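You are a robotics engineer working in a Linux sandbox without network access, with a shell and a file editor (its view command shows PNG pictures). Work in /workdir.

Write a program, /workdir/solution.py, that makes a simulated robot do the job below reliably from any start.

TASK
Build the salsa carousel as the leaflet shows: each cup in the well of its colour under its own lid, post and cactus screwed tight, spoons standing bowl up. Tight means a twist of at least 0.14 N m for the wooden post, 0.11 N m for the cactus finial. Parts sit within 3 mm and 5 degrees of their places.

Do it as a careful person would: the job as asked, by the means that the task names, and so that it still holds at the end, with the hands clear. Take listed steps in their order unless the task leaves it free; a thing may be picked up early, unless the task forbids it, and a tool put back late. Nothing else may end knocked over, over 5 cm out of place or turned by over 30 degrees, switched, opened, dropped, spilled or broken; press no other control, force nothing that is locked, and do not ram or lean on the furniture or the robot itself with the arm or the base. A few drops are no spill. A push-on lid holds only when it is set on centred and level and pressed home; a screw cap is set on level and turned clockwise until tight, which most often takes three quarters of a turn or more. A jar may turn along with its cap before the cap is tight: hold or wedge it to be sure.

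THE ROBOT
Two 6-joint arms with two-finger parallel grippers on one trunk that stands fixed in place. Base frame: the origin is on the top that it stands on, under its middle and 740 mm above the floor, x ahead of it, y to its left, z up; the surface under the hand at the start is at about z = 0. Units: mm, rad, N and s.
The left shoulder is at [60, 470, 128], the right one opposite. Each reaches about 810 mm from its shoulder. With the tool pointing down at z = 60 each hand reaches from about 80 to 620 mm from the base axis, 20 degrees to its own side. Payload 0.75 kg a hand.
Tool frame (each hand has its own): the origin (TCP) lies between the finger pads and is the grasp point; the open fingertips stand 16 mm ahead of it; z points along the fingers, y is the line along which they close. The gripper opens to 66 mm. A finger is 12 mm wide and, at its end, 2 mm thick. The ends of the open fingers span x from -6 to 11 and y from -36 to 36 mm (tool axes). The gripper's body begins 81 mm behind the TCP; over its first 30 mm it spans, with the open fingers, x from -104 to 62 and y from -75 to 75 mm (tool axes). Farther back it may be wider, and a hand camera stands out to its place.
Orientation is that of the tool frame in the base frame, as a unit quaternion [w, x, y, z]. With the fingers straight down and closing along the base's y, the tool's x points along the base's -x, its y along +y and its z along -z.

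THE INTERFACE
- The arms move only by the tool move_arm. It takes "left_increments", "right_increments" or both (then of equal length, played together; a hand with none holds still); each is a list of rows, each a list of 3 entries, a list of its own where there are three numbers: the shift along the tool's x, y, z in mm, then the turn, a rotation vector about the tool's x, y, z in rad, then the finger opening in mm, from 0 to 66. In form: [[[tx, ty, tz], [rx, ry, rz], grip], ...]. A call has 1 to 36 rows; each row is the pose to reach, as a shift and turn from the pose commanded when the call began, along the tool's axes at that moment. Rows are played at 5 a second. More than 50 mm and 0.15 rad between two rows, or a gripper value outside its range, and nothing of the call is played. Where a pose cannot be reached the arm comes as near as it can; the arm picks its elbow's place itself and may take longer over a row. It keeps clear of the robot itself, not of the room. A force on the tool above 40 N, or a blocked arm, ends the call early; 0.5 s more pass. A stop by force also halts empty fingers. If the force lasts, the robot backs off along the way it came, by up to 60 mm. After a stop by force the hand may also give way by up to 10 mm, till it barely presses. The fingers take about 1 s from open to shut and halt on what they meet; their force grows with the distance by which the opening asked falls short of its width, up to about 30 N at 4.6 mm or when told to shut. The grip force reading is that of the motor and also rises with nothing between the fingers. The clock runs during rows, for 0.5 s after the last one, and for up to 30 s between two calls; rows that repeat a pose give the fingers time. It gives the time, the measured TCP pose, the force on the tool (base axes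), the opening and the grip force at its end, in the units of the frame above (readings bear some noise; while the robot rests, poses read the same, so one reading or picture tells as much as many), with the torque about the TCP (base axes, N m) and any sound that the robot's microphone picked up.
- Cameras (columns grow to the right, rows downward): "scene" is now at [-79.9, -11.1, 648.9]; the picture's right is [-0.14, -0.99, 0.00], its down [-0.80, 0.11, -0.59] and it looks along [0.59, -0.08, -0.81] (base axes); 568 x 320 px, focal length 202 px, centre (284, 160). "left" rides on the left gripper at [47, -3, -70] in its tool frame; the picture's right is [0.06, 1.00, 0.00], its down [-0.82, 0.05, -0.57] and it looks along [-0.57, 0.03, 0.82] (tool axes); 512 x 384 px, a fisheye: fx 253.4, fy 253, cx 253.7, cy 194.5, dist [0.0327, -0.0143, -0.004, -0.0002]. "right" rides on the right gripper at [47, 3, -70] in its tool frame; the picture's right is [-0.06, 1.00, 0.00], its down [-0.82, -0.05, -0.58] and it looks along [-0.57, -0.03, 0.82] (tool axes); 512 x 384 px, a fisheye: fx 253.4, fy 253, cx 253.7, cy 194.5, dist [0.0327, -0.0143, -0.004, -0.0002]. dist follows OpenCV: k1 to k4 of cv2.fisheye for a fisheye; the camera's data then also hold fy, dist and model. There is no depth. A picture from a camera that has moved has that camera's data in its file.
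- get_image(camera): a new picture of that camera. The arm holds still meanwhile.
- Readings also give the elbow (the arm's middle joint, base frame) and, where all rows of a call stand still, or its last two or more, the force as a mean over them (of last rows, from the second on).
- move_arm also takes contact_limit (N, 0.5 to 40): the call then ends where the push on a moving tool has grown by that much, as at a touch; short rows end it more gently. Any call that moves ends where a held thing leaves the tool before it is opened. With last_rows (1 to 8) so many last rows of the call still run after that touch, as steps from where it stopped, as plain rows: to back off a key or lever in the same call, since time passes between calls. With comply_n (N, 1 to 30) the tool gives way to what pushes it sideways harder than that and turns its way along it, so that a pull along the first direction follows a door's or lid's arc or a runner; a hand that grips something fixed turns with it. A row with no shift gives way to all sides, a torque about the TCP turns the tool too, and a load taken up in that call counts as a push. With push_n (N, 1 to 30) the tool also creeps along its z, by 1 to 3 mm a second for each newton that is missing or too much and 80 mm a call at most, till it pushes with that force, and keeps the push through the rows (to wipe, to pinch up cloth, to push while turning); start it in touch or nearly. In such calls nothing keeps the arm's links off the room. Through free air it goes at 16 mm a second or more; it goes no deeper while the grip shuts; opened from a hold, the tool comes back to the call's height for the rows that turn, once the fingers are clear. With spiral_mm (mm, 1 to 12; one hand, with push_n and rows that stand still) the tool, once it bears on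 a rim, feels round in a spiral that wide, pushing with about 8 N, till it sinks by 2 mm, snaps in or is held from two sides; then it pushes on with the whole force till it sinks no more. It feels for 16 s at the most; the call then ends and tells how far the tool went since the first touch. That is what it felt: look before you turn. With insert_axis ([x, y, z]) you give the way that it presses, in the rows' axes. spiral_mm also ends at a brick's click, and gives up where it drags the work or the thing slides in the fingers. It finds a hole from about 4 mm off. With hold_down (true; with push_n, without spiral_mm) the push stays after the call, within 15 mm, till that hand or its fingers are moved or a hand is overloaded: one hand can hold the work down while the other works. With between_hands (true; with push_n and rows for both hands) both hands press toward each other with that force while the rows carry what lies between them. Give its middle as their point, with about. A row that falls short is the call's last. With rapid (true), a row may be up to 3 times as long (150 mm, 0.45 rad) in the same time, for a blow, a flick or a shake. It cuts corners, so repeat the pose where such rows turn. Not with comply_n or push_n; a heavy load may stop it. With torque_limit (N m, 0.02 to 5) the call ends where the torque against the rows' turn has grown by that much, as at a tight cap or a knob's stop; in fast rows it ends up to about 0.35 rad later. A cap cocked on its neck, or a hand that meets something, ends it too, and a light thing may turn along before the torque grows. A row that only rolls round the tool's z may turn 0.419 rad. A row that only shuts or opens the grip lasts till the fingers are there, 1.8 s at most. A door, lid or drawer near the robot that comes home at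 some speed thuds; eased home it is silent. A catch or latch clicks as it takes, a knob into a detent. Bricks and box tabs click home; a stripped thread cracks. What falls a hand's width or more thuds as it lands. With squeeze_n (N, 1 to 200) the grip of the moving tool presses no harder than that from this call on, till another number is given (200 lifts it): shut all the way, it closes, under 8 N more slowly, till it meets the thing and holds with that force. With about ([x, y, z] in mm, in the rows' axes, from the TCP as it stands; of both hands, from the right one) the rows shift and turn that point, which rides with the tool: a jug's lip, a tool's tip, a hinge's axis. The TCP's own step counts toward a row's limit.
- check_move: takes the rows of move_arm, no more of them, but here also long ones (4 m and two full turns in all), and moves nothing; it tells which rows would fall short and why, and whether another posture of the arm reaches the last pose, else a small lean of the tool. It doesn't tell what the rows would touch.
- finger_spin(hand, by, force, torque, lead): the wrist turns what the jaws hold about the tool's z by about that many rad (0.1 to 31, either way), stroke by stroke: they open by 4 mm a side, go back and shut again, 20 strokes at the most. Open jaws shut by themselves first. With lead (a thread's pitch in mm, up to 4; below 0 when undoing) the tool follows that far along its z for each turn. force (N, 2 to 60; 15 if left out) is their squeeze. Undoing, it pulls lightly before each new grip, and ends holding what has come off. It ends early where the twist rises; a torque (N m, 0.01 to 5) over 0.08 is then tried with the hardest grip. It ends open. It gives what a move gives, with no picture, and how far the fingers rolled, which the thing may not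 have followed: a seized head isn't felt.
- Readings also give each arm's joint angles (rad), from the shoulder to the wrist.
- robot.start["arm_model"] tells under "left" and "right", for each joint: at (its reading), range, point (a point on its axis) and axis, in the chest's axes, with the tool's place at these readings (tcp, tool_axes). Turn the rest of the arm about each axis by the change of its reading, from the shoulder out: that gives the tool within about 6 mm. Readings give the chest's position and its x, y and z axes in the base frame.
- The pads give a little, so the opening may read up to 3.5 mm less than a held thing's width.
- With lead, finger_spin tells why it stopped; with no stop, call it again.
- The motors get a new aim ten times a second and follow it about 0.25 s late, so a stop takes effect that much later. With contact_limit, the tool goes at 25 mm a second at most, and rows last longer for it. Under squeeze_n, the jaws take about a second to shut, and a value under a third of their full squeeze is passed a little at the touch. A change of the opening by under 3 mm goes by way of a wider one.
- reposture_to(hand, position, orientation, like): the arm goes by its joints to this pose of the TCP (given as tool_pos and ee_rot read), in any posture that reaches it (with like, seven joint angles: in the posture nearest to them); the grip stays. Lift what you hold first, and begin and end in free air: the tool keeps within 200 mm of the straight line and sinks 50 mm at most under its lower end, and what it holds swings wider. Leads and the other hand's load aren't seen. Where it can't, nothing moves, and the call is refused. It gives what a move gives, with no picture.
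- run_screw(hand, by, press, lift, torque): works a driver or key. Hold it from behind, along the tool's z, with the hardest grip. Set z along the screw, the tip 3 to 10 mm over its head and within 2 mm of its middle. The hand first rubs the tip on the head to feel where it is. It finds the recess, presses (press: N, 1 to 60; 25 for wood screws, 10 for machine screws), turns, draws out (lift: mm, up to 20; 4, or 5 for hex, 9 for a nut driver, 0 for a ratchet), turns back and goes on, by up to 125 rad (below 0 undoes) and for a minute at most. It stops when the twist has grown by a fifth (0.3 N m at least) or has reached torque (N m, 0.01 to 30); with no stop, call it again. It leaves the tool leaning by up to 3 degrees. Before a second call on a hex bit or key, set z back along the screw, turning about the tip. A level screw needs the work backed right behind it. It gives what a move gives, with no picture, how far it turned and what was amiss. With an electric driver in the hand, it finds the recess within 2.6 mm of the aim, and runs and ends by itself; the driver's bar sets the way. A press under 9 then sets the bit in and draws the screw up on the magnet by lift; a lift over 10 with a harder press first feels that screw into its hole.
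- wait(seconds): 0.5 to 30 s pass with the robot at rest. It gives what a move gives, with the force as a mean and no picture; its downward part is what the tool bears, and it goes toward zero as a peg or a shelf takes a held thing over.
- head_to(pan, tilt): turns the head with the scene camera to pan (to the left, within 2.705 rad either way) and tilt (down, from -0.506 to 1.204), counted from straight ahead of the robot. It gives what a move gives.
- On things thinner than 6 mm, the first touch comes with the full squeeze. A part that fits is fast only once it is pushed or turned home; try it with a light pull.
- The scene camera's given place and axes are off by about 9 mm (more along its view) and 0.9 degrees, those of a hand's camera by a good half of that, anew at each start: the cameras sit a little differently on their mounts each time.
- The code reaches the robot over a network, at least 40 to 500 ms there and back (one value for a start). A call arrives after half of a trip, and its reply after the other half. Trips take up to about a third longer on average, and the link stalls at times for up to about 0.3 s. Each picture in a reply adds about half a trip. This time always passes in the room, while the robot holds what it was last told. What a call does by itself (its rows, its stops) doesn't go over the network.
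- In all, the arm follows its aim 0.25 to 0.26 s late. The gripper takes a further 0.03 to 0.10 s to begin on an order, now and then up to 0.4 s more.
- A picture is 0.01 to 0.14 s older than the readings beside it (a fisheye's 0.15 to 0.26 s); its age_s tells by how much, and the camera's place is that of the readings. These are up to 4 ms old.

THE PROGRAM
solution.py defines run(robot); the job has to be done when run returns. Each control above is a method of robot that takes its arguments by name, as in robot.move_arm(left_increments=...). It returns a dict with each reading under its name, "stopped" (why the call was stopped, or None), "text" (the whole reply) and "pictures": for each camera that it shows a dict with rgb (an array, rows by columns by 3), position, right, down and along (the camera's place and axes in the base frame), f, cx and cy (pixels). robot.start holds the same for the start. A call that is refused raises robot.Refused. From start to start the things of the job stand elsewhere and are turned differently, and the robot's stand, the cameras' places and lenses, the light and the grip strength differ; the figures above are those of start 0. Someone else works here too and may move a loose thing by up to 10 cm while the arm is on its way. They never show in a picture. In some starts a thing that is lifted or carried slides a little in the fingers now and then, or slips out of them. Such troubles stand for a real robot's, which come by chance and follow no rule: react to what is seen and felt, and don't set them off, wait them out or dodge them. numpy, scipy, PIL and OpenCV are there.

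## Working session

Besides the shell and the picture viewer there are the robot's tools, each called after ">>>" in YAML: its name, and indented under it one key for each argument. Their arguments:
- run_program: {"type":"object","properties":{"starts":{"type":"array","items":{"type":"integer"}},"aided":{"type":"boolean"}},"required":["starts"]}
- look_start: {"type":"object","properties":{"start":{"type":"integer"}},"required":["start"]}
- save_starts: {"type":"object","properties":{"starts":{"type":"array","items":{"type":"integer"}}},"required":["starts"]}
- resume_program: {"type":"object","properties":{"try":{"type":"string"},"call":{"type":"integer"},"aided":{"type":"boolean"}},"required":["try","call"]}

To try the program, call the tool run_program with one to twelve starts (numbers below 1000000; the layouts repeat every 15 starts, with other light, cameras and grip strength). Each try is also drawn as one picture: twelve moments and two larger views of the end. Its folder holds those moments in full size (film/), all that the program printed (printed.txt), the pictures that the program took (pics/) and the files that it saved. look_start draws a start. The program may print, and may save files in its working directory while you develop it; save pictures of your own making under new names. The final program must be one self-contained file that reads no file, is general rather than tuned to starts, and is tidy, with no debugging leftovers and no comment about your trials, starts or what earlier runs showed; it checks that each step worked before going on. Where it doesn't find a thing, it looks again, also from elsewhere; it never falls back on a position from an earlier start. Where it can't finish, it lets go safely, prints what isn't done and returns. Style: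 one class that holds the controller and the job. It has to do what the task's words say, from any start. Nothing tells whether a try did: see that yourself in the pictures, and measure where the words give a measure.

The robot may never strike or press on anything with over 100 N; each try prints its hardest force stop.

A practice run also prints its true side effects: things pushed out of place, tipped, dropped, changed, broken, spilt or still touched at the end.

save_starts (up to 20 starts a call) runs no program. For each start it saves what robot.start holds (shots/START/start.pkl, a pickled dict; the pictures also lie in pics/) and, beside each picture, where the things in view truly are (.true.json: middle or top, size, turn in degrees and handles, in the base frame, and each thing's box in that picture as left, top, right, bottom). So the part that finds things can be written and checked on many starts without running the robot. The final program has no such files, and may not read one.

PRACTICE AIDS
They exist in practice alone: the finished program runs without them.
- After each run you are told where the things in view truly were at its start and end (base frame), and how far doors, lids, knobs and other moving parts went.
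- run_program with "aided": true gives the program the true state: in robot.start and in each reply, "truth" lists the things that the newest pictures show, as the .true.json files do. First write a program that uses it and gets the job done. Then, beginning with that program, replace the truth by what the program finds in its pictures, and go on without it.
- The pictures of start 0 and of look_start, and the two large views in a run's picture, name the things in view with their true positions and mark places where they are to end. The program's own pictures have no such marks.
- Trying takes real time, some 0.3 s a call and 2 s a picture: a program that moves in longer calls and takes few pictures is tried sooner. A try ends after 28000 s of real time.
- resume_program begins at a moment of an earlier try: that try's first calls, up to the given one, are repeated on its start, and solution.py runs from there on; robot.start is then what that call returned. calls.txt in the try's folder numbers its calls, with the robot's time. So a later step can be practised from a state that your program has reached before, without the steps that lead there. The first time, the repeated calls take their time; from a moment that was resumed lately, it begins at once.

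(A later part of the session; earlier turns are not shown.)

```bash
cd /workdir; ls; ls dev | head -80; ls runs | tail -15; wc -l dev/p*.py
```

```text
dev
pics
runs
shots
solution.py
start0
_e.py
_m.py
_v.py
bak
bak2
bak3
bak4
base0.py
bench.py
bsum.py
build.py
calib.py
det1.py
devwrap.py
dv.py
e2.py
e3.py
e4.py
ed.py
eng.py
fing.py
fing2.py
fing3.py
fit2.py
fit3.py
fit4.py
fit_tt.py
geo.py
kin.py
layouts.pkl
layouts_old.pkl
lib.py
mk_layouts.py
mk_scenes.py
mock.py
mock2.py
models0.py
mot.py
mot2.py
old
old_p3_kin.py
ovs.py
p0_geom.py
p1_shapes.py
p2_vision.py
p3_kin.py
p4_parts.py
p5_est.py
p6_move.py
p7_job.py
replay.py
s1.py
s2.py
s3.py
s4.py
s5.py
s6.py
scenes.pkl
shape.py
sheet.py
t_area.py
t_area2.py
t_cactus.py
t_cups.py
t_ex.py
t_fing.py
t_fr.py
t_fr2.py
t_one.py
t_play.py
t_probe.py
t_replay.py
t_search.py
t_sh.py
t_sp.py
t_survey.py
t_sv.py
t_sv2.py
t_sv3.py
t_sv4.py
021_start96
021_start97
022_start88
023_start102
023_start103
023_start105
023_start118
023_start120
023_start133
023_start135
023_start148
023_start150
023_start163
023_start98
023_start99
    85 dev/p0_geom.py
   116 dev/p1_shapes.py
   381 dev/p2_vision.py
   173 dev/p3_kin.py
   105 dev/p4_parts.py
   342 dev/p5_est.py
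   202 dev/p6_move.py
   697 dev/p7_job.py
  2101 total
```

```bash
cd /workdir/runs/023_start133; ls; grep -nE "SETBACK|LOWERED|CAUGHT|SITS|PLAN" dev.txt | cut -c1-230 | head -90
```

```text
calls.txt
ck_0013.pkl
ck_0057.pkl
ck_0083.pkl
ck_0104.pkl
ck_0126.pkl
ck_0146.pkl
ck_0191.pkl
ck_0212.pkl
ck_0236.pkl
ck_0258.pkl
ck_0280.pkl
ck_0304.pkl
ck_0395.pkl
ck_0443.pkl
ck_0495.pkl
ck_0659.pkl
ck_0679.pkl
ck_0714.pkl
ck_0762.pkl
ck_0783.pkl
ck_0805.pkl
ck_0827.pkl
ck_0847.pkl
ck_0880.pkl
ck_0907.pkl
ck_0935.pkl
ck_0980.pkl
ck_1005.pkl
ck_1030.pkl
ck_1058.pkl
ck_1080.pkl
ck_1180.pkl
ck_1202.pkl
ck_1238.pkl
ck_1260.pkl
ck_1282.pkl
ck_1303.pkl
ck_1329.pkl
ck_1348.pkl
ck_1415.pkl
ck_1436.pkl
ck_1458.pkl
ck_1479.pkl
ck_1480.pkl
dev.txt
film
film.png
log.pkl
ov
pics
printed.txt
solution.py
46:[31] PLAN ring ('left', 3.8, 0) cpu 0.3
68:[53] LOWERED ring [0.1 0.2 0. ] 0.3
73:[57] SITS ring True [ 0.5 -0.   0.2] 0.1
76:[57] PLAN turntable ('left', 2.0, 12) cpu 0.5
99:[79] LOWERED turntable [ 0.1 -0.4 -0.2] 0.1
104:[83] SITS turntable True [ 0.2 -0.3 -0.1] 0.2
107:[83] PLAN collar ('left', 1.1, 0) cpu 0.2
125:[100] LOWERED collar [ 0.1 -0.1 -0.4] 0.2
130:[104] SITS collar True [ 0.1 -0.1 -0.5] 0.5
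133:[104] PLAN blue cup ('right', 4.2, 24) cpu 0.6
152:[122] LOWERED blue cup [0.8 1.  0.5] 0.2
157:[126] SITS blue cup True [0.8 1.1 1. ] 0.1
160:[126] PLAN red cup ('left', 0.9, 0) cpu 0.2
177:[142] LOWERED red cup [ 0.8 -1.2  0.4] 0.5
182:[146] SITS red cup True [ 0.8 -1.9  0.9] 0.6
185:[146] PLAN green cup ('right', 3.0, 12) cpu 0.7
197:[157] SETBACK RuntimeError('the right arm was stopped: stopped in row 10 (right hand): the held thing left the tool; the commanded pose is now the measured one') play < play < travel < insert < fit < advance
210:[167] SITS red cup True [ 0.8 -1.9  0.1] 0.4
213:[169] SITS blue cup True [0.9 0.8 0.3] 0.0
214:[169] PLAN green cup ('right', 3.0, 12) cpu 0.5
233:[187] LOWERED green cup [0.1 1.  0.4] 0.5
238:[191] SITS green cup True [0.3 0.4 0. ] 0.7
241:[191] PLAN yellow cup ('right', 4.2, 24) cpu 0.6
258:[208] LOWERED yellow cup [0.5 2.2 0.5] 0.5
263:[212] SITS yellow cup True [0.5 1.4 0.4] 0.2
266:[212] PLAN blue lid ('left', 0.9, 0) cpu 0.5
287:[232] LOWERED blue lid [-0.1 -1.4 -0.2] 0.3
292:[236] SITS blue lid True [ 0.1 -1.2  0.1] 0.3
295:[236] PLAN green lid ('right', 2.4, 12) cpu 0.5
314:[254] LOWERED green lid [-0.2  0.4  0.7] 0.3
319:[258] SITS green lid True [0.2 0.  0.3] 0.2
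322:[258] PLAN yellow lid ('right', 3.3, 24) cpu 0.7
340:[276] LOWERED yellow lid [0.6 1.3 0.2] 0.4
345:[280] SITS yellow lid True [ 1.1  1.8 -1.7] 0.4
348:[280] PLAN red lid ('right', 4.3, 36) cpu 0.8
367:[300] LOWERED red lid [ 0.6  0.8 -0.3] 0.5
372:[304] SITS red lid True [ 0.9  1.1 -1.3] 0.4
375:[304] PLAN post ('left', 0.9, 0) cpu 0.2
396:[324] LOWERED post [ 2.  -6.6 14. ] 1.7
398:[325] CAUGHT False
405:[331] LOWERED post [ 1.5 -5.9 12.9] 1.7
407:[332] CAUGHT False
414:[338] LOWERED post [ 1.2 -6.9 14.4] 1.8
416:[339] CAUGHT False
424:[346] LOWERED post [ 1.2 -7.2 13.5] 1.8
426:[347] CAUGHT False
436:[356] LOWERED post [ 1.7 -5.7 16. ] 1.7
438:[357] CAUGHT True
447:[363] SETBACK RuntimeError('the post does not sit in its place') confirm < fit < advance < logged
461:[374] PLAN post None cpu 0.2
463:[374] PLAN post None cpu 0.1
467:[374] PLAN post None cpu 0.2
468:[374] PLAN post None cpu 0.2
470:[374] PLAN green lid ('left', 0.9, 0) cpu 0.0
471:[374] PLAN green lid ('left', 2.8, 12) cpu 1.0
489:[391] LOWERED green lid [ 0.1 -0.3 -0.4] 0.3
501:[400] SITS red lid True [ 0.7 -0.1 -0.2] 0.3
502:[400] SITS yellow lid True [ 1.   0.1 -0.1] 0.1
505:[402] SITS green cup True [ 0.4 -0.3  0.2] 0.5
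506:[402] SITS blue lid True [-0.1 -1.2 -0.1] 0.3
509:[402] PLAN post None cpu 0.1
513:[402] PLAN post None cpu 0.1
514:[402] PLAN post None cpu 0.1
516:[402] PLAN green cup ('left', 1.0, 0) cpu 0.1
517:[402] PLAN green cup ('left', 1.5, 0) cpu 0.4
528:[412] SETBACK RuntimeError('the left arm was stopped: stopped in row 15 (left hand): the held thing left the tool; the commanded pose is now the measured one') play < play < travel < insert < set_aside < set_aside
542:[421] SITS red lid True [ 0.6 -0.  -0.2] 0.4
543:[421] SITS yellow lid True [ 1.   0.1 -0.1] 0.1
546:[423] SITS blue lid True [-0.  -1.1 -0.1] 0.3
549:[423] PLAN post None cpu 0.2
553:[423] PLAN post None cpu 0.2
554:[423] PLAN post None cpu 0.2
556:[423] PLAN blue lid ('left', 0.7, 0) cpu 0.0
557:[423] PLAN blue lid ('right', 1.5, 0) cpu 0.3
574:[439] LOWERED blue lid [1.  0.6 1.2] 0.2
587:[448] SITS red lid True [ 0.6 -0.  -0.2] 0.4
588:[448] SITS yellow lid True [ 1.   0.2 -0.1] 0.1
591:[450] SITS blue cup True [0.6 0.2 0.7] 0.4
594:[450] PLAN post None cpu 0.2
598:[450] PLAN post None cpu 0.2
599:[450] PLAN post ('right', 6.7, 75) cpu 0.2
601:[450] PLAN blue cup ('right', 0.7, 0) cpu 0.2
602:[450] PLAN blue cup ('left', 1.4, 0) cpu 0.6
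613:[460] SETBACK RuntimeError('the left arm was stopped: stopped in row 8 (left hand): the held thing left the tool; the commanded pose is now the measured one') play < play < travel < insert < set_aside < set_aside
625:[469] SITS red lid True [ 0.6 -0.  -0.2] 0.5
626:[469] SITS yellow lid True [ 1.   0.2 -0.1] 0.2
627:[469] SITS blue cup True [-0.6 -1.4  0.2] 0.5
629:[469] SITS blue cup True [-0.6 -1.4  0.2] 0.5
630:[469] SITS blue cup True [-0.6 -1.4  0.2] 0.5
634:[469] PLAN post None cpu 0.2
```

```bash
cd /workdir/runs/023_start133; awk -F'[][]' '$2>=304 && $2<=374' dev.txt | cut -c1-230
```

```text
[304] look right ['red lid'] True turntable:0.77/0.2/0.5 green lid:1.00/0.7/0.4 yellow lid:1.00/0.2/0.2 yellow cup:1.00/0.1/0.3 red cup:0.90/0.4/0.2 red lid:1.00/1.6/0.5 FAIL:  red lid err [-5.2  7.5 -0.6] tilt 0/0.9 yaws [118.0, 
[304] SITS red lid True [ 0.9  1.1 -1.3] 0.4
[304] SETTLE red lid [ 0.9  1.1 -1.3] 0.4
[304] CHECKPOINT left 6 t 712.5 cpu 51 wall 941
[304] PLAN post ('left', 0.9, 0) cpu 0.2
[305]   play r 34 at [ 328.7 -469.9  253.7] miss [-1.3  0.3  3.8  2.4 -1.5  0. ] w 24.0 F [ 7.3 -0.5  2.3] Tz 0.01  j5 -5.1 -3.6
[306]   play l 12 at [539.9 437.1 129.6] miss [ 1.2 -2.7 -1.4 -0.2  0.3  0.1] w 42.3 F [-11.    0.6  -2.2] Tz 0.0  j5 5.0 5.5
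[307] look left ['post'] True post:0.98/1.2/0.1 FAIL:  yaws [118.0, 117.0, None, None]
[308]   play l 5 at [537.7 438.8  93.5] miss [-0.8 -1.4 -1.5  0.2  0.2 -0.2] w 42.3 F [ 1.6 -0.3  2.2] Tz 0.02  j5 4.8 5.0
[309] look left ['post'] True post:0.95/1.6/0.2 FAIL:  yaws [118.0, 117.0, None, None]
[310]   play l 9 at [538.9 439.5  72.6] miss [ 0.4 -0.8  1.5 -0.1  0.1 -0.1] w 42.3 F [ 1.  -0.6  3.3] Tz 0.0  j5 4.6 4.9
[311]   play l 10 at [538.7 440.7  71.6] miss [ 0.3  0.4  0.6  0.1 -0.3  0.3] w 42.3 F [2.4 0.2 4.9] Tz 0.01  j5 5.0 5.2
[312] look left ['post'] True post:0.91/1.3/0.4 FAIL:  yaws [118.0, 117.0, None, None]
[313]   play l 0 at [538.4 440.8  69.2] miss [-0.6  0.4 -1.9  0.1  0.2 -0. ] w 22.8 F [-3.3  0.1  3.9] Tz 0.02  j5 4.9 5.2
[314]   play l 8 at [539.1 441.4  99. ] miss [ 0.7  0.5 -0.3  0.1 -0.1  0.1] w 22.8 F [ 0.9 -0.5 -7.8] Tz -0.02  j5 5.0 5.0
[315] look left ['post'] True post:0.87/1.0/0.4 FAIL:  yaws [118.0, 117.0, None, None]
[316]   play l 30 at [146.8 137.  172.6] miss [ 3.   3.   4.4 -0.4 -1.1 -0.1] w 22.8 F [-0.1 -0.8  4. ] Tz -0.01  j5 2.4 2.3
[317] look left ['post', 'turntable'] True turntable:0.79/0.3/0.2 post:0.88/1.3/0.8 red lid:0.96/0.2/0.1 yellow lid:0.97/0.7/0.3 red cup:1.00/0.7/0.7 green cup:0.67/0.1/0.2 blue cup:0.77/0.5/0.5 collar:0.83/0.1/0.1 FAIL:  turntabl
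[318]   play l 7 at [143.7 133.5 156.7] miss [-0.5  0.2 -0.3 -0.4 -0.3 -0.1] w 22.8 F [ 0.4 -0.9  3.9] Tz -0.02  j5 2.3 2.1
[319] look left ['post'] True turntable:0.80/0.4/0.1 post:0.78/1.2/0.2 red lid:1.00/0.3/0.3 yellow lid:0.99/0.6/0.3 red cup:0.69/0.3/0.2 blue cup:0.70/0.3/0.5 green cup:0.67/0.2/0.2 collar:0.80/0.2/0.1 FAIL:  yaws [118.0, 117.0, N
[320]   play l 5 at [143.5 131.8 147.5] miss [-1.  -1.   0.3  0.2  0.3  0. ] w 22.8 F [-0.2 -0.8  4.9] Tz 0.01  j5 2.2 2.1
[321]   play l 10 at [145.6 133.1 147.6] miss [ 1.2  0.3  0.4 -0.1 -0.1 -0. ] w 22.8 F [ 0.2 -0.4  3.5] Tz -0.02  j5 2.0 2.1
[322]   play l 12 at [143.7 132.3 147.4] miss [-0.8 -0.4  0.2  0.2  0.3  0.2] w 22.8 F [ 0.5 -1.8  7.5] Tz 0.02  j5 2.3 2.4
[323]   play l 12 at [144.7 133.2 147.5] miss [ 0.3  0.4  0.2 -0.  -0.3 -0.1] w 22.8 F [-1.6  1.1  5.3] Tz -0.02  j5 2.3 2.1
[324]   play l 6 at [145.9 128.1 146.3] miss [ 1.5 -4.7  8.9 -1.7 -0.4 -0.1] w 22.8 F [ 1.3 -4.4 17.8] Tz 0.02 contact j5 2.1 2.0
[324] LOWERED post [ 2.  -6.6 14. ] 1.7
[325]   play l 8 at [146.8 128.1 157.3] miss [ 0.8 -0.  -1.  -0.1 -0.  -0.1] w 22.8 F [ 0.5 -2.6 -5.7] Tz -0.01 contact j5 1.9 1.9
[325] CAUGHT False
[326]   play l 3 at [144.8 132.5 166.3] miss [ 0.3 -0.3  0.  -0.4  0.1  0.2] w 22.8 F [ 0.6 -0.3 -6.1] Tz -0.04  j5 2.1 2.2
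[327] look left ['post', 'turntable'] True turntable:0.76/0.3/0.2 red lid:0.96/0.1/0.2 yellow lid:0.96/0.6/0.3 red cup:1.00/0.6/0.6 green cup:0.73/0.1/0.2 blue cup:0.74/0.3/0.5 collar:0.51/0.2/0.0 post:0.50/4.2/0.9 FAIL:  turntabl
[328]   play l 4 at [145.4 129.9 156.9] miss [-0.2  0.3 -0.4  0.6 -0.1  0.1] w 22.8 F [-1.  -0.1  3.2] Tz -0.01  j5 2.1 1.6
[329] look left ['post'] False turntable:0.72/0.5/0.2 red lid:1.00/0.2/0.2 yellow lid:0.96/0.4/0.5 red cup:0.84/0.2/0.2 blue cup:0.76/0.4/0.4 green cup:0.67/0.1/0.2 green lid:1.00/0.1/0.1 collar:0.69/0.2/0.1 FAIL:post  yaws [118.0
[330]   play l 5 at [145.3 129.6 148.2] miss [-0.2 -0.1 -0.1  0.1 -0.1 -0.3] w 22.8 F [-1.4 -0.6  3.7] Tz 0.02  j5 1.7 1.3
[331]   play l 6 at [146.7 125.7 146.4] miss [ 1.2 -4.   8.2 -1.7 -0.3  0.1] w 22.8 F [ 0.7 -5.1 18.2] Tz -0.03 contact j5 1.7 1.6
[331] LOWERED post [ 1.5 -5.9 12.9] 1.7
[332]   play l 8 at [146.5 124.9 158.5] miss [-0.2 -0.9  0.  -0.3  0.1 -0.2] w 22.8 F [ 0.1 -2.1 -5.7] Tz 0.01 contact j5 1.5 1.3
[332] CAUGHT False
[333]   play l 4 at [145.5 128.9 167.5] miss [ 0.  -0.7  0.2 -0.6  0.  -0.1] w 22.8 F [ 0.4 -0.1 -6.4] Tz 0.03  j5 1.6 1.6
[334] look left ['post', 'turntable'] True turntable:0.74/0.5/0.2 post:0.72/9.3/8.9 red lid:0.96/0.2/0.1 yellow lid:0.94/0.3/0.2 red cup:0.85/0.7/0.7 blue cup:0.69/0.4/0.5 green cup:0.73/0.1/0.2 green lid:1.00/0.1/0.1 collar:0.76/
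[335]   play l 5 at [145.7 131.  154.8] miss [ 0.2  1.  -0.1  0.4 -0.   0.2] w 22.8 F [ 2.5 -9.5  1. ] Tz 0.02  j5 2.3 2.0
[336] look left ['post'] True turntable:0.76/0.3/0.2 post:0.79/0.4/0.6 red lid:1.00/0.3/0.1 yellow lid:1.00/0.1/0.3 green cup:0.64/0.3/0.1 blue cup:0.84/0.3/0.3 green lid:1.00/0.1/0.1 collar:0.77/0.2/0.2 FAIL:  yaws [118.0, 117.0,
[337]   play l 5 at [144.9 130.1 146.7] miss [-0.5 -0.3  1.  -0.   0.1 -0.3] w 22.8 F [ 1.5 -8.7  2.2] Tz -0.01  j5 1.6 1.5
[338]   play l 6 at [146.4 125.5 145.2] miss [ 0.9 -4.8  8.5 -1.8 -0.3  0. ] w 22.8 F [-0.6 -3.3 15.6] Tz 0.01 contact j5 1.9 2.0
[338] LOWERED post [ 1.2 -6.9 14.4] 1.8
[339]   play l 8 at [146.9 125.1 156.1] miss [ 0.5 -0.4 -1.1 -0.   0.1  0. ] w 22.8 F [ 0.  -1.  -7.2] Tz -0.01 contact j5 1.8 1.8
[339] CAUGHT False
[340]   play l 4 at [145.7 131.9 163.8] miss [ 0.7 -0.2 -0.8 -0.5 -0.1  0. ] w 22.8 F [ 2.1 -2.3 -4.8] Tz 0.0  j5 1.9 2.0
[341] look left ['post', 'turntable'] True turntable:0.76/0.4/0.2 post:0.58/4.8/2.3 red lid:1.00/0.2/0.0 yellow lid:1.00/0.1/0.1 green cup:0.73/0.4/0.1 blue cup:0.73/0.2/0.3 green lid:1.00/0.2/0.2 collar:0.67/0.2/0.1 FAIL:  turnta
[342]   play l 4 at [145.7 131.4 155.8] miss [0.3 0.8 0.  0.6 0.1 0.2] w 22.8 F [ 3.  -9.6  0.3] Tz 0.0  j5 2.2 2.1
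[343] look left ['post'] True turntable:0.76/0.2/0.1 post:0.58/0.5/0.3 red lid:1.00/0.2/0.1 yellow lid:1.00/0.1/0.2 green cup:0.68/0.3/0.1 blue cup:0.79/0.3/0.3 green lid:1.00/0.2/0.1 collar:0.69/0.1/0.2 FAIL:  yaws [118.0, 117.0,
[344]   play l 5 at [145.8 129.7 146.9] miss [ 0.3 -0.8 -0.  -0.2 -0.  -0. ] w 22.8 F [-0.3 -0.7  3.4] Tz 0.0  j5 1.9 1.6
[345]   play l 10 at [145.  130.6 147.1] miss [-0.5  0.1  0.1 -0.1  0.1  0. ] w 22.8 F [ 1.4 -0.3  5.6] Tz 0.0  j5 1.9 1.9
[346]   play l 6 at [146.4 125.4 145.7] miss [ 0.9 -5.1  8.6 -1.8 -0.3  0. ] w 22.8 F [ 1.9 -4.4 16.9] Tz 0.02 contact j5 1.9 1.9
[346] LOWERED post [ 1.2 -7.2 13.5] 1.8
[347]   play l 8 at [146.9 125.3 157.2] miss [ 0.5 -0.1 -0.5 -0.1  0.1  0.3] w 22.8 F [-0.1 -2.1 -5.7] Tz -0.01 contact j5 2.0 1.9
[347] CAUGHT False
[348]   play l 4 at [146.8 130.2 165.7] miss [ 1.3 -0.3 -0.3 -0.4 -0.1  0.4] w 22.8 F [ 0.3 -1.9 -6.3] Tz -0.01  j5 2.2 1.9
[349] look left ['post', 'turntable'] True turntable:0.74/0.1/0.1 post:0.69/8.2/4.1 red lid:1.00/0.2/0.0 yellow lid:1.00/0.1/0.1 green cup:0.76/0.4/0.0 blue cup:0.77/0.3/0.4 green lid:1.00/0.2/0.2 collar:0.64/0.2/0.1 FAIL:  turnta
[350]   play l 5 at [144.1 132.6 153.6] miss [-1.1  1.4  0.2  0.4  0.1 -0.3] w 22.8 F [ 3.1 -9.5  1.5] Tz 0.02  j5 2.3 2.2
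[351] look left ['post'] True turntable:0.80/0.2/0.2 post:0.69/1.0/2.5 red lid:1.00/0.2/0.1 yellow lid:1.00/0.1/0.3 green cup:0.70/0.3/0.1 blue cup:0.84/0.2/0.4 green lid:1.00/0.1/0.0 collar:0.56/0.3/0.2 FAIL:  yaws [118.0, 117.0,
[352]   play l 5 at [144.6 131.3 146.6] miss [-0.4 -1.1  2.  -0.2 -0.1 -0.4] w 22.8 F [ 0.9 -7.3  3. ] Tz 0.01  j5 2.3 2.5
[353]   play l 9 at [145.5 131.4 146.8] miss [ 0.5 -1.   2.2 -0.2 -0.1 -0. ] w 22.8 F [-0.4  0.7 10.9] Tz 0.01  j5 2.6 2.8
[354]   play l 11 at [145.4 130.9 147. ] miss [ 0.4 -1.5  2.3 -0.6  0.   0.3] w 22.8 F [ 0.1 -1.3 12.8] Tz 0.02  j5 2.9 2.8
[355]   play l 11 at [145.2 131.6 147. ] miss [ 0.2 -0.8  2.3 -0.5 -0.3 -0.5] w 22.8 F [ 0.7 -3.2 15.6] Tz 0.02  j5 2.1 2.5
[356]   play l 6 at [146.3 128.6 145.9] miss [ 1.3 -3.7  9.  -1.7 -0.4  0.4] w 22.8 F [ 1.1  1.4 21.3] Tz 0.04 contact j5 3.1 3.0
[356] LOWERED post [ 1.7 -5.7 16. ] 1.7
[357]   play l 8 at [145.3 131.5 149.6] miss [-1.   2.8 -8.3  1.5  0.3  0.2] w 22.8 F [ 0.9 -0.1 -5.9] Tz -0.03 contact j5 3.5 3.4
[357] CAUGHT True
[358]   play l 2 at [145.3 131.5 149.7] miss [ 0.   0.   0.1 -0.1  0.2  0.6] w 22.8 F [ 0.5  0.6 -1.3] Tz 0.0  j5 4.1 3.9
[359]   play l 0 at [145.1 131.5 149.6] miss [-0.2  0.  -0.1  0.   0.1  0. ] w 32.7 F [-0.4  0.7 -0.4] Tz 0.02  j5 4.1 3.9
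[360]   play l 9 at [139.8 151.9 198.9] miss [-0.7  2.5 -7.8  1.3  0.3 -0.3] w 32.7 F [ 0.1 -2.4 -5.2] Tz -0.04  j5 3.7 3.7
[361] look left ['post'] False turntable:0.79/0.2/0.2 red lid:1.00/0.1/0.1 yellow lid:1.00/0.2/0.3 green cup:0.57/0.1/0.1 blue cup:0.81/0.3/0.3 green lid:1.00/0.3/0.0 blue lid:1.00/0.6/0.2 collar:0.84/0.1/0.2 FAIL:post  yaws [118.
[362]   play l 6 at [142.6 139.  276.5] miss [ 0.1 -0.4 -0.1  0.2 -0.   0.4] w 65.9 F [-1.5  8.8 -5.8] Tz 0.0  j5 -12.7 -13.2
[363] look left ['post'] False red lid:1.00/0.2/0.0 yellow lid:1.00/0.2/0.0 green lid:1.00/0.3/0.1 FAIL:post  yaws [118.0, 117.0, None, None]
[363] LOSE post
[363] search left post False [142.4 139.1  85.1] 1.0
[363] SETBACK RuntimeError('the post does not sit in its place') confirm < fit < advance < logged
[364]   play l 5 at [142.3 139.5 210.6] miss [-0.2  0.2  0.5 -0.3 -0.2 -0.2] w 65.9 F [ 1.6 -9.7  3.8] Tz 0.04  j5 -13.3 -13.7
[365] search left post False [142.4 139.1  85.1] 1.0
[365] STUDY post [142.4 139.3 126.6]
[366]   play l 6 at [143.1  87.  189.8] miss [ 0.6 -1.  -1.2  0.   0.1 -0.1] w 65.9 F [-1.7 12.3 -3.9] Tz -0.05  j5 -10.6 -10.6
[367] look left [] True turntable:0.77/1.0/0.1 blue lid:1.00/0.6/0.0 blue cup:1.00/0.6/0.6 yellow cup:0.69/0.6/0.6 green lid:1.00/0.6/0.1 yellow lid:0.97/0.3/0.1 red cup:0.87/0.2/0.1 red lid:0.82/0.4/0.1 FAIL:collar  yaws [118.0, 
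[368]   play l 21 at [238.1 139.3 167.5] miss [-0.6  0.   2.6 -0.  -0.1 -0.4] w 65.9 F [ 6.5 -8.4  2.1] Tz -0.12  j5 -131.7 -131.9
[369] look left [] True turntable:0.75/0.8/0.2 green cup:0.81/0.3/0.1 green lid:0.65/0.8/0.3 red cup:0.75/0.6/0.1 red lid:0.94/0.5/0.9 blue cup:0.76/0.5/0.4 yellow cup:0.84/0.3/0.3 yellow lid:0.52/1.2/0.3 collar:0.70/0.2/0.2 FAIL:
[371]   play l 41 at [ 61.2 190.2 164.2] miss [ 2.4  2.6 -0.6 -0.2 -0.2  0.4] w 65.9 F [-4.2 -6.5  1.3] Tz 0.24  j5 103.5 103.0
[372] look left [] True turntable:0.78/1.0/0.3 yellow cup:0.93/0.8/0.0 yellow lid:1.00/0.2/0.5 red cup:0.65/0.3/0.1 red lid:0.95/0.4/0.4 blue cup:0.89/0.6/0.3 blue lid:0.96/0.8/0.3 green cup:0.51/0.3/0.2 green lid:1.00/1.2/0.2 col
[373]   play l 16 at [158.4 106.5 214.6] miss [-0.6 -2.8  1.1 -0.6 -0.1 -0.4] w 65.9 F [-1.6  9.4 -4.5] Tz -0.01  j5 -14.8 -15.2
[374] look left ['post'] True turntable:0.75/0.5/0.1 post:0.85/5.6/2.8 green cup:1.00/0.5/0.4 green lid:1.00/0.4/0.1 yellow lid:1.00/0.4/0.1 blue cup:0.83/1.2/1.0 blue lid:1.00/0.2/0.1 collar:0.80/0.1/0.0 FAIL:  yaws [118.0, 117.0
[374] STUDIED True [159.2 109.7  64.8] 135
[374] RESCUE post True
[374] PLAN post None cpu 0.2
[374] ASIDE post
[374] PLAN post None cpu 0.1
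[374] SHOVE post
[374] SHOVED False
[374] MAKE ROOM post (True,)
[374] PLAN post None cpu 0.2
[374] PLAN post None cpu 0.2
[374] ASIDE green lid
[374] PLAN green lid ('left', 0.9, 0) cpu 0.0
[374] PLAN green lid ('left', 2.8, 12) cpu 1.0
```

```bash
cd /workdir/dev; sed -n 1,360p p7_job.py
```

```text
    # ----- Knowing where things are

    def middle(self, thing):
        return apply(self.place(thing), thing.body.middle)

    def doubt(self, thing):
        thing.marker.confirmed, thing.astray = False, True

    def lose(self, thing):
        if not thing.marker.confirmed:
            thing.refuted.append(self.place(thing))
        self.doubt(thing)
        thing.found, thing.seat, thing.tight = False, None, False

    def spot(self, arm, thing):
        """Looks for a thing at its known place. Tells whether it shows, or None if it is hidden.

        What fails to show twice in a row is lost, and is looked for wherever else the hand's camera sees.
        If what carries it does not show either, it is that which has been moved.
        """
        if self.look(arm, thing.marker) or thing.marker.seen is None:
            return thing.marker.seen
        root = self.lineage(thing)[-1]
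        lost = root if thing in (root, root.marker) or self.observe(arm.view, root.marker, [5]) is False else thing
        if self.captive(lost):
            return None
        if lost.marker.confirmed or not lost.astray:
            self.doubt(lost)
            return False
        self.lose(lost)
        if self.search(arm.view, lost) and not self.observe(arm.view, lost.marker):
            self.lose(lost)
        return lost.found

    def visit(self, thing):
        """Has a close look at a thing, and more if it is hidden or turns out to be elsewhere."""
        sightings = []
        for attempt in range(4):
            point = self.middle(thing)
            arm = self.hover(point, 150, attempt > 0 or thing in self.spoons)
            if arm is None:
                break
            sightings.append(self.spot(arm, thing))
            if sightings[-1] and np.linalg.norm(self.middle(thing) - point) < 20 + 30 * (not thing.astray):
                return True
            if not all(link.found for link in self.lineage(thing)):
                return False
        if thing.seat is None or False in sightings:
            self.lose(thing)
        return False

    def search_views(self, last):
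        """Pictures of the table: by hand where a thing was last, by the head, and by hand all over."""
        grid = sorted((np.array([x, y, 0]) for x in (120, 300, 480) for y in range(-500, 501, 200)),
                      key=lambda point: np.linalg.norm(point - last))
        for number, point in enumerate([last * [1, 1, 0], *grid]):
            arm = self.hover(point, 210)
            if arm:
                yield self.photograph(arm)
            for pan, tilt in HEAD_ANGLES if number == 0 else ():
                self.park()
                self.read(self.robot.head_to(pan=pan, tilt=tilt))
                yield self.photograph()

    def study(self, thing, point):
        """Looks at a point from several sides for a stray thing that may lean on others in any way."""
        views, point = [], np.array([*point[:2], 50])
        for _ in range(3 if thing.astray and thing.pitches else 0):
            arm = self.hover(point, 150, True, [view.pose[:3, 3] for view in views])
            if arm:
                self.look(arm)
                views.append(arm.view)
        where = explain(views, self.scene([thing]), thing.body, point, self.dice) if views else None
        if where is None:
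            return False
        self.put(thing, None, where, [4, 4, 4, 0.1, 0.1, 0.1])
        thing.confirmed = True
        return self.visit(thing)

    def find(self, thing):
        last = self.middle(thing)
        for number, view in enumerate(self.search_views(last)):
            glimpses = [self.middle(thing)] if self.search(view, thing, 0.35) else []
            if glimpses and self.visit(thing):
                return
            if any(self.study(thing, point) for point in glimpses + [last] * (number == 0)):
                return
        thing.refuted.clear()
        raise RuntimeError(f"the {thing.name} cannot be found")

    def tour(self):
        """Has a close look at every thing that is not known for sure, which also teaches how the arms err."""
        for thing in self.things.values():
            unsure = thing.found and not thing.marker.confirmed and thing.name != "leaflet"
            if unsure and (thing.astray or not thing.parent):
                self.visit(thing)
        for thing in self.things.values():
            if not thing.found:
                self.find(thing)

    def inspect(self):
        """Makes sure that the loose things on the turntable still sit in their places."""
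        loose = [thing for thing in self.things.values() if thing.seat is not None and thing.host not in ON_AXIS]
        left = [thing for thing in loose if not any(other.parent is thing for other in loose)]
        while left:
            thing = left.pop()
            if self.visit(thing) and not self.sits(thing, thing.seat):
                thing.seat = None
            left = [other for other in left if not (other.seen and self.sits(other, other.seat))]
        self.unchecked = False

    # ----- Choosing grasps

    def best_grasp(self, thing, families, sequel, lift=30):
        """The arm and grasp that take a thing most easily, counting the cost of the sequel. None if none does.

        Round a thing that leans, grasps are turned a little toward the plumb one, in which the pads close level.
        """
        where, best, options = self.place(thing), SimpleNamespace(cost=np.inf), []
        solids = self.surroundings(self.lineage(thing) + self.touching(thing, where))
        plumb, play = np.degrees(heading(where[2])), 8 * (np.hypot(*where[2, :2]) > 0.2)
        for family in families:
            for tilt, azimuth in product(family.tilts, family.azimuths):
                grasp = grasp_pose(family, azimuth + np.clip(wrap(plumb - azimuth, 180), -play, play), tilt)
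                slant = lean_of(where @ grasp @ pose(rotation=DOWN))
                cost = max(slant, min(abs(tilt), 90)) / 15 + 10 * abs((where @ grasp)[2, 1])
                options += [(cost + self.dice.uniform(0, 1.5 * self.setbacks), arm, family, grasp)
                            for arm in self.arms if slant < 100]
        for cost, arm, family, grasp in sorted(options, key=lambda option: option[0]):
            if cost + 0.5 >= best.cost:
                break
            cost += self.posture_cost(arm, approach(where @ grasp, family.way, lift), family.opening, *solids)
            if cost < best.cost:
                cost += sequel(arm, family, grasp)
            if cost < best.cost:
                best = SimpleNamespace(cost=cost, arm=arm, family=family, grasp=grasp, thing=thing)
        return best if best.cost < np.inf else None

    def seating(self, thing, host, seat, slack=0):
        """A function that tells, for a grasp, the cost and the best spin of the thing in this seat."""
        goals = {degrees: self.place(host) @ spin(degrees, apply(seat, thing.body.middle * UP)) @ seat
                 for degrees in (thing.spins if host else ROUND)}
        solids = self.surroundings(self.lineage(host) + self.touching(thing, goals[0]), [thing])
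        entry, known = thing.entry if host else 0, {}

        def judge(arm, family, grasp):
            costs = []
            for degrees, goal in goals.items():
                tool = goal @ grasp
                key = arm.name, family.width, *(tool.round(2) + 0).flat
                if key not in known:
                    known[key] = self.posture_cost(arm, approach(tool, family.way, entry + 22), family.width + 10,
                                                   *solids, slack)
                costs.append((known[key], degrees))
            return min(costs)

        return judge

    def plan_transfer(self, thing, host, seat, families=()):
        judge = self.seating(thing, host, seat)
        return self.best_grasp(thing, families or thing.grips, lambda *grasp: judge(*grasp)[0])

    def plan_sweep(self, thing, families, motions):
        """Plans a grasp with which the thing, and all on it, can be taken through these motions."""
        solids = self.surroundings([], self.riders(thing) + self.lineage(thing))

        def sequel(arm, family, grasp):
            tools = [motion @ self.place(thing) @ grasp for motion in (np.eye(4), *motions)]
            return self.posture_cost(arm, tools[:-1] + approach(tools[-1], family.way), family.opening, *solids)

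        return self.best_grasp(thing, families, sequel, 0)

    # ----- Taking hold and letting go

    def reach_for(self, plan):
        """Brings the open fingers round a thing, looking on the way."""
        arm, thing, way = plan.arm, plan.thing, plan.family.way
        self.park(but=arm)
        planned = self.place(thing) @ plan.grasp
        self.travel(arm, self.joints_for(arm, planned @ pose(way[0])), plan.family.opening)
        sightings = []
        for number in range(5):
            trusting = self.setbacks > 1 and sightings[:2] == [True, True]
            sightings.append((self.look(arm, thing.marker) or None) if trusting else self.spot(arm, thing))
            target = self.place(thing) @ plan.grasp
            hidden = sightings == [None, None] and not self.captive(thing)
            if False in sightings or hidden or strides(planned, target, np.repeat([15, 0.3], 3)) > 1:
                raise RuntimeError(f"the {thing.name} does not show where it was")
            arm.family = plan.family
            if number == 0:
                self.slide(arm, target @ pose(way[1]))
            elif strides(arm.relative, target, np.repeat([1.2 + 0.3 * number, 0.035], 3)) < 1:
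                return
            else:
                self.home_in(arm, target, 1.1, 1.1)
        if strides(arm.relative, target, np.repeat([3, 0.06], 3)) > 1:
            raise RuntimeError(f"the fingers do not get round the {thing.name}")

    def close_on(self, plan):
        self.play(plan.arm, [], 0, rests=2)
        if not -7 < plan.arm.width - plan.family.width < 2.5:
            self.loosen(self.lineage(plan.thing)[-1] if self.captive(plan.thing) else plan.thing, 5 * ON_TABLE)
            plan.thing.turned &= plan.arm.width > 5
            raise RuntimeError(f"the fingers did not close on the {plan.thing.name}")

    def pick(self, plan):
        arm, thing = plan.arm, plan.thing
        self.reach_for(plan)
        self.close_on(plan)
        thing.origin, thing.goal, thing.seat = (thing.parent, thing.relative), None, None
        thing.astray, thing.turned, thing.refuted = False, False, []
        self.attach(thing, arm)
        arm.held, arm.grasp = thing, plan.grasp
        self.loosen(thing, [1, 1, 0.5, 0.02, 0.03, 0.02], arm.relative @ pose(PAD))
        self.slide(arm, pose(30 * UP) @ arm.relative, step=6)
        self.loosen(arm, [0.3, 0.3, 1, 0.003, 0.003, 0.001])
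        if self.check_hold(arm) is False and self.setbacks < 2:
            raise RuntimeError(f"the {thing.name} is not in the hand as it should be")

    def check_hold(self, arm, *others):
        """Measures how the thing lies in the hand. It may have slid or swung between the pads."""
        self.loosen(arm.held, [0.8, 0.2, 0.8, 0.008, 0.03, 0.008], arm.relative @ pose(PAD))
        self.look(arm, arm.held, *others)
        if not self.holds(arm):
            raise RuntimeError(f"the {arm.held.name} has slipped out of the fingers")
        return arm.held.seen

    def holds(self, arm):
        return arm.width > arm.family.width - 8

    def withdraw(self, arm):
        """Opens the fingers and takes them out the way they came, as far as the arm reaches."""
        family, arm.family = arm.family, None
        self.play(arm, [], max(family.width + 10, min(arm.opening, family.opening)), rests=3)
        way = [arm.relative @ pose(step) for step in family.way[::-1]]
        self.slide(arm, *takewhile(lambda tool: solve_joints(arm.chain, tool, arm.error) is not None, way))

    def let_go(self, arm, host):
        thing = arm.held
        self.relax(arm)
        self.attach(thing, host)
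        self.loosen(thing, [1, 1, 2.5, 0.02, 0.02, 0.02])
        arm.held = None
        self.withdraw(arm)

    # ----- Setting things in their places

    def over(self, arm, host, seat, height):
        """The tool pose that holds its thing this high above a seat."""
        return pose(height * UP) @ self.place(host) @ seat @ inverse(arm.held.relative)

    def offset(self, thing, host, seat):
        """Where a thing is against a seat, and the angle by which it leans."""
        where, goal = self.place(thing), self.place(host) @ seat
        return (where - goal)[:3, 3], np.arccos(min(where[:3, 2] @ goal[:3, 2], 1))

    def lower(self, arm, host, seat):
        """Lowers the held thing toward a seat till it bears on something. Gives the height left."""
        height = self.offset(arm.held, host, seat)[0][2]
        while True:
            height = max(height - 10, -2)
            self.slide(arm, self.over(arm, host, seat, height), step=3, free=False)
            left = self.offset(arm.held, host, seat)[0][2]
            if left - height > 4.5 or height == -2:
                return left

    def caught(self, arm):
        """Tries by a light pull whether the held thing has taken hold on its thread."""
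        before = arm.relative
        self.slide(arm, pose(12 * UP) @ before, step=4, free=False)
        arm.held.turned = arm.relative[2, 3] < before[2, 3] + 6
        return arm.held.turned

    def insert(self, arm, host, seat):
        """Lines the held thing up over a seat and lowers it in; if it catches, lines it up anew or a little aside.

        On a stud, in and not in differ by little, so the heights at which it came to rest are also compared.
        """
        thing, entry = arm.held, arm.held.entry if host else 0
        cost, degrees = self.seating(thing, host, seat, 2)(arm, arm.family, inverse(thing.relative))
        if cost == np.inf:
            raise RuntimeError(f"the {thing.name} has swung too far in the hand")
        seat = spin(degrees, apply(seat, thing.body.middle * UP)) @ seat
        thing.goal, marker = (host, seat), [] if host is None else [self.lineage(host)[-1].marker]
        self.travel(arm, self.joints_for(arm, self.over(arm, host, seat, entry + 22)))
        heights = []
        for aside in (0, 0, 1.8, 0, -1.8, 0):
            self.check_hold(arm, *marker)
            if marker and marker[0].seen is False and thing.name != "turntable":
                self.doubt(self.lineage(host)[-1])
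                raise RuntimeError(f"the {marker[0].name} is not where it was")
            aim = pose(aside * np.cross(arm.relative[:3, 1], UP) @ self.place(host)[:3, :3]) @ seat
            self.slide(arm, self.over(arm, host, aim, entry + 12), step=4)
            self.check_hold(arm)
            self.home_in(arm, self.over(arm, host, aim, entry + 3), 0.8, 2)
            heights.append(self.lower(arm, host, aim))
            limit = np.clip(max(heights) - 1.5, entry - (3.5 if len(heights) < 6 else 1.3), entry - 0.5)
            if heights[-1] < 2.5 or (thing.twist and host and (heights[-1] < limit or self.caught(arm))):
                return
            self.slide(arm, self.over(arm, host, seat, entry + 22), step=6)
        raise RuntimeError(f"the {thing.name} does not go into its place")

    def captive(self, thing):
        """Whether a thing is down on the spindle or turned onto its thread, so that it must not be pulled at."""
        if thing.host not in ON_AXIS:
            return False
        shift, lean = self.offset(thing, self.things[thing.host], thing.seats[0])
        return np.hypot(*shift[:2]) < 8 and abs(shift[2]) < (15 if thing.turned and lean < 0.11 else 3.5)

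    def sits(self, thing, seat):
        shift, lean = self.offset(thing, self.things[thing.host], seat)
        highest, steepest = (thing.entry + 1, 0.05) if thing.twist else (2.5, 0.075)
        widest = 5 if thing in self.spoons else 2.7  # This far down, a spoon can only be inside its socket.
        return self.captive(thing) or (np.hypot(*shift[:2]) < widest and -3 < shift[2] < highest and lean < steepest)

    def confirm(self, arm, thing, seat):
        self.loosen(self.things["foot"], 0.7 * ON_TABLE)
        self.loosen(self.things["turntable"], [0, 0, 0, 0, 0, 0.015])
        if not (self.spot(arm, thing) or self.captive(thing) or self.visit(thing)) or not self.sits(thing, seat):
            raise RuntimeError(f"the {thing.name} does not sit in its place")
        self.settle(thing, seat)

    def settle(self, thing, seat):
        """Takes into the estimate that a seat holds its thing centred and upright."""
        self.attach(thing, self.things[thing.host])
        thing.seat, thing.astray = seat, False
        upright = pose(seat[:3, 3], align(thing.relative[:3, 2], UP) @ thing.relative[:3, :3])
        play, lean = (0.2 if thing.twist else 0.4, 0.003) if thing.host in ON_AXIS else (1.5, 0.01)
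        rise = np.inf if thing.twist else 0.3
        self.tie(thing, thing.parent, upright, np.diag(np.array([play, play, rise, lean, lean, np.inf]) ** -2))
        if thing.name == "turntable":
            thing.parent.marker = thing

    def put_back(self, arm):
        """Sets the held thing down where it was taken from."""
        host, relative = arm.held.origin
        seat = pose(relative[:3, 3], (relative @ arm.grasp @ arm.held.relative)[:3, :3])
        self.travel(arm, self.joints_for(arm, self.over(arm, host, seat, 36)))
        self.home_in(arm, self.over(arm, host, seat, 27), 0.8, 2)
        self.lower(arm, host, seat)
        self.let_go(arm, host)

    def free_spots(self, thing, for_both):
        """Roomy spots on the table: within easy reach of both arms, or else a short way from the thing."""
        foot = self.place(self.things["foot"])
        solids = make_solids([*self.scene([thing]), *self.stands(), (self.things["turntable"].body, foot)])
        spots = np.array(list(product(range(140, 441, 20), range(-440, 441, 20), [8])), float)
        stretch = np.array([np.linalg.norm(spots - arm.chain.points[0], axis=1) for arm in self.arms])
        way = np.linalg.norm(spots - self.middle(thing), axis=1)
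        strain = abs(stretch - 380).max(0) / 24 if for_both else abs(way - 220) / 40
        room = distances(solids, spots)
        merit = np.where(room > 38, np.minimum(room, thing.body.bound + 30) - strain, -np.inf)
        while merit.max() > -np.inf:
            spot = spots[merit.argmax()]
            merit[np.linalg.norm(spots - spot, axis=1) < 60] = -np.inf
            yield spot * [1, 1, 0]

    def grips_for_table(self, thing):
        return thing.righting_grips if thing.righting_grips and lean_of(self.place(thing)) > 60 else thing.grips
```

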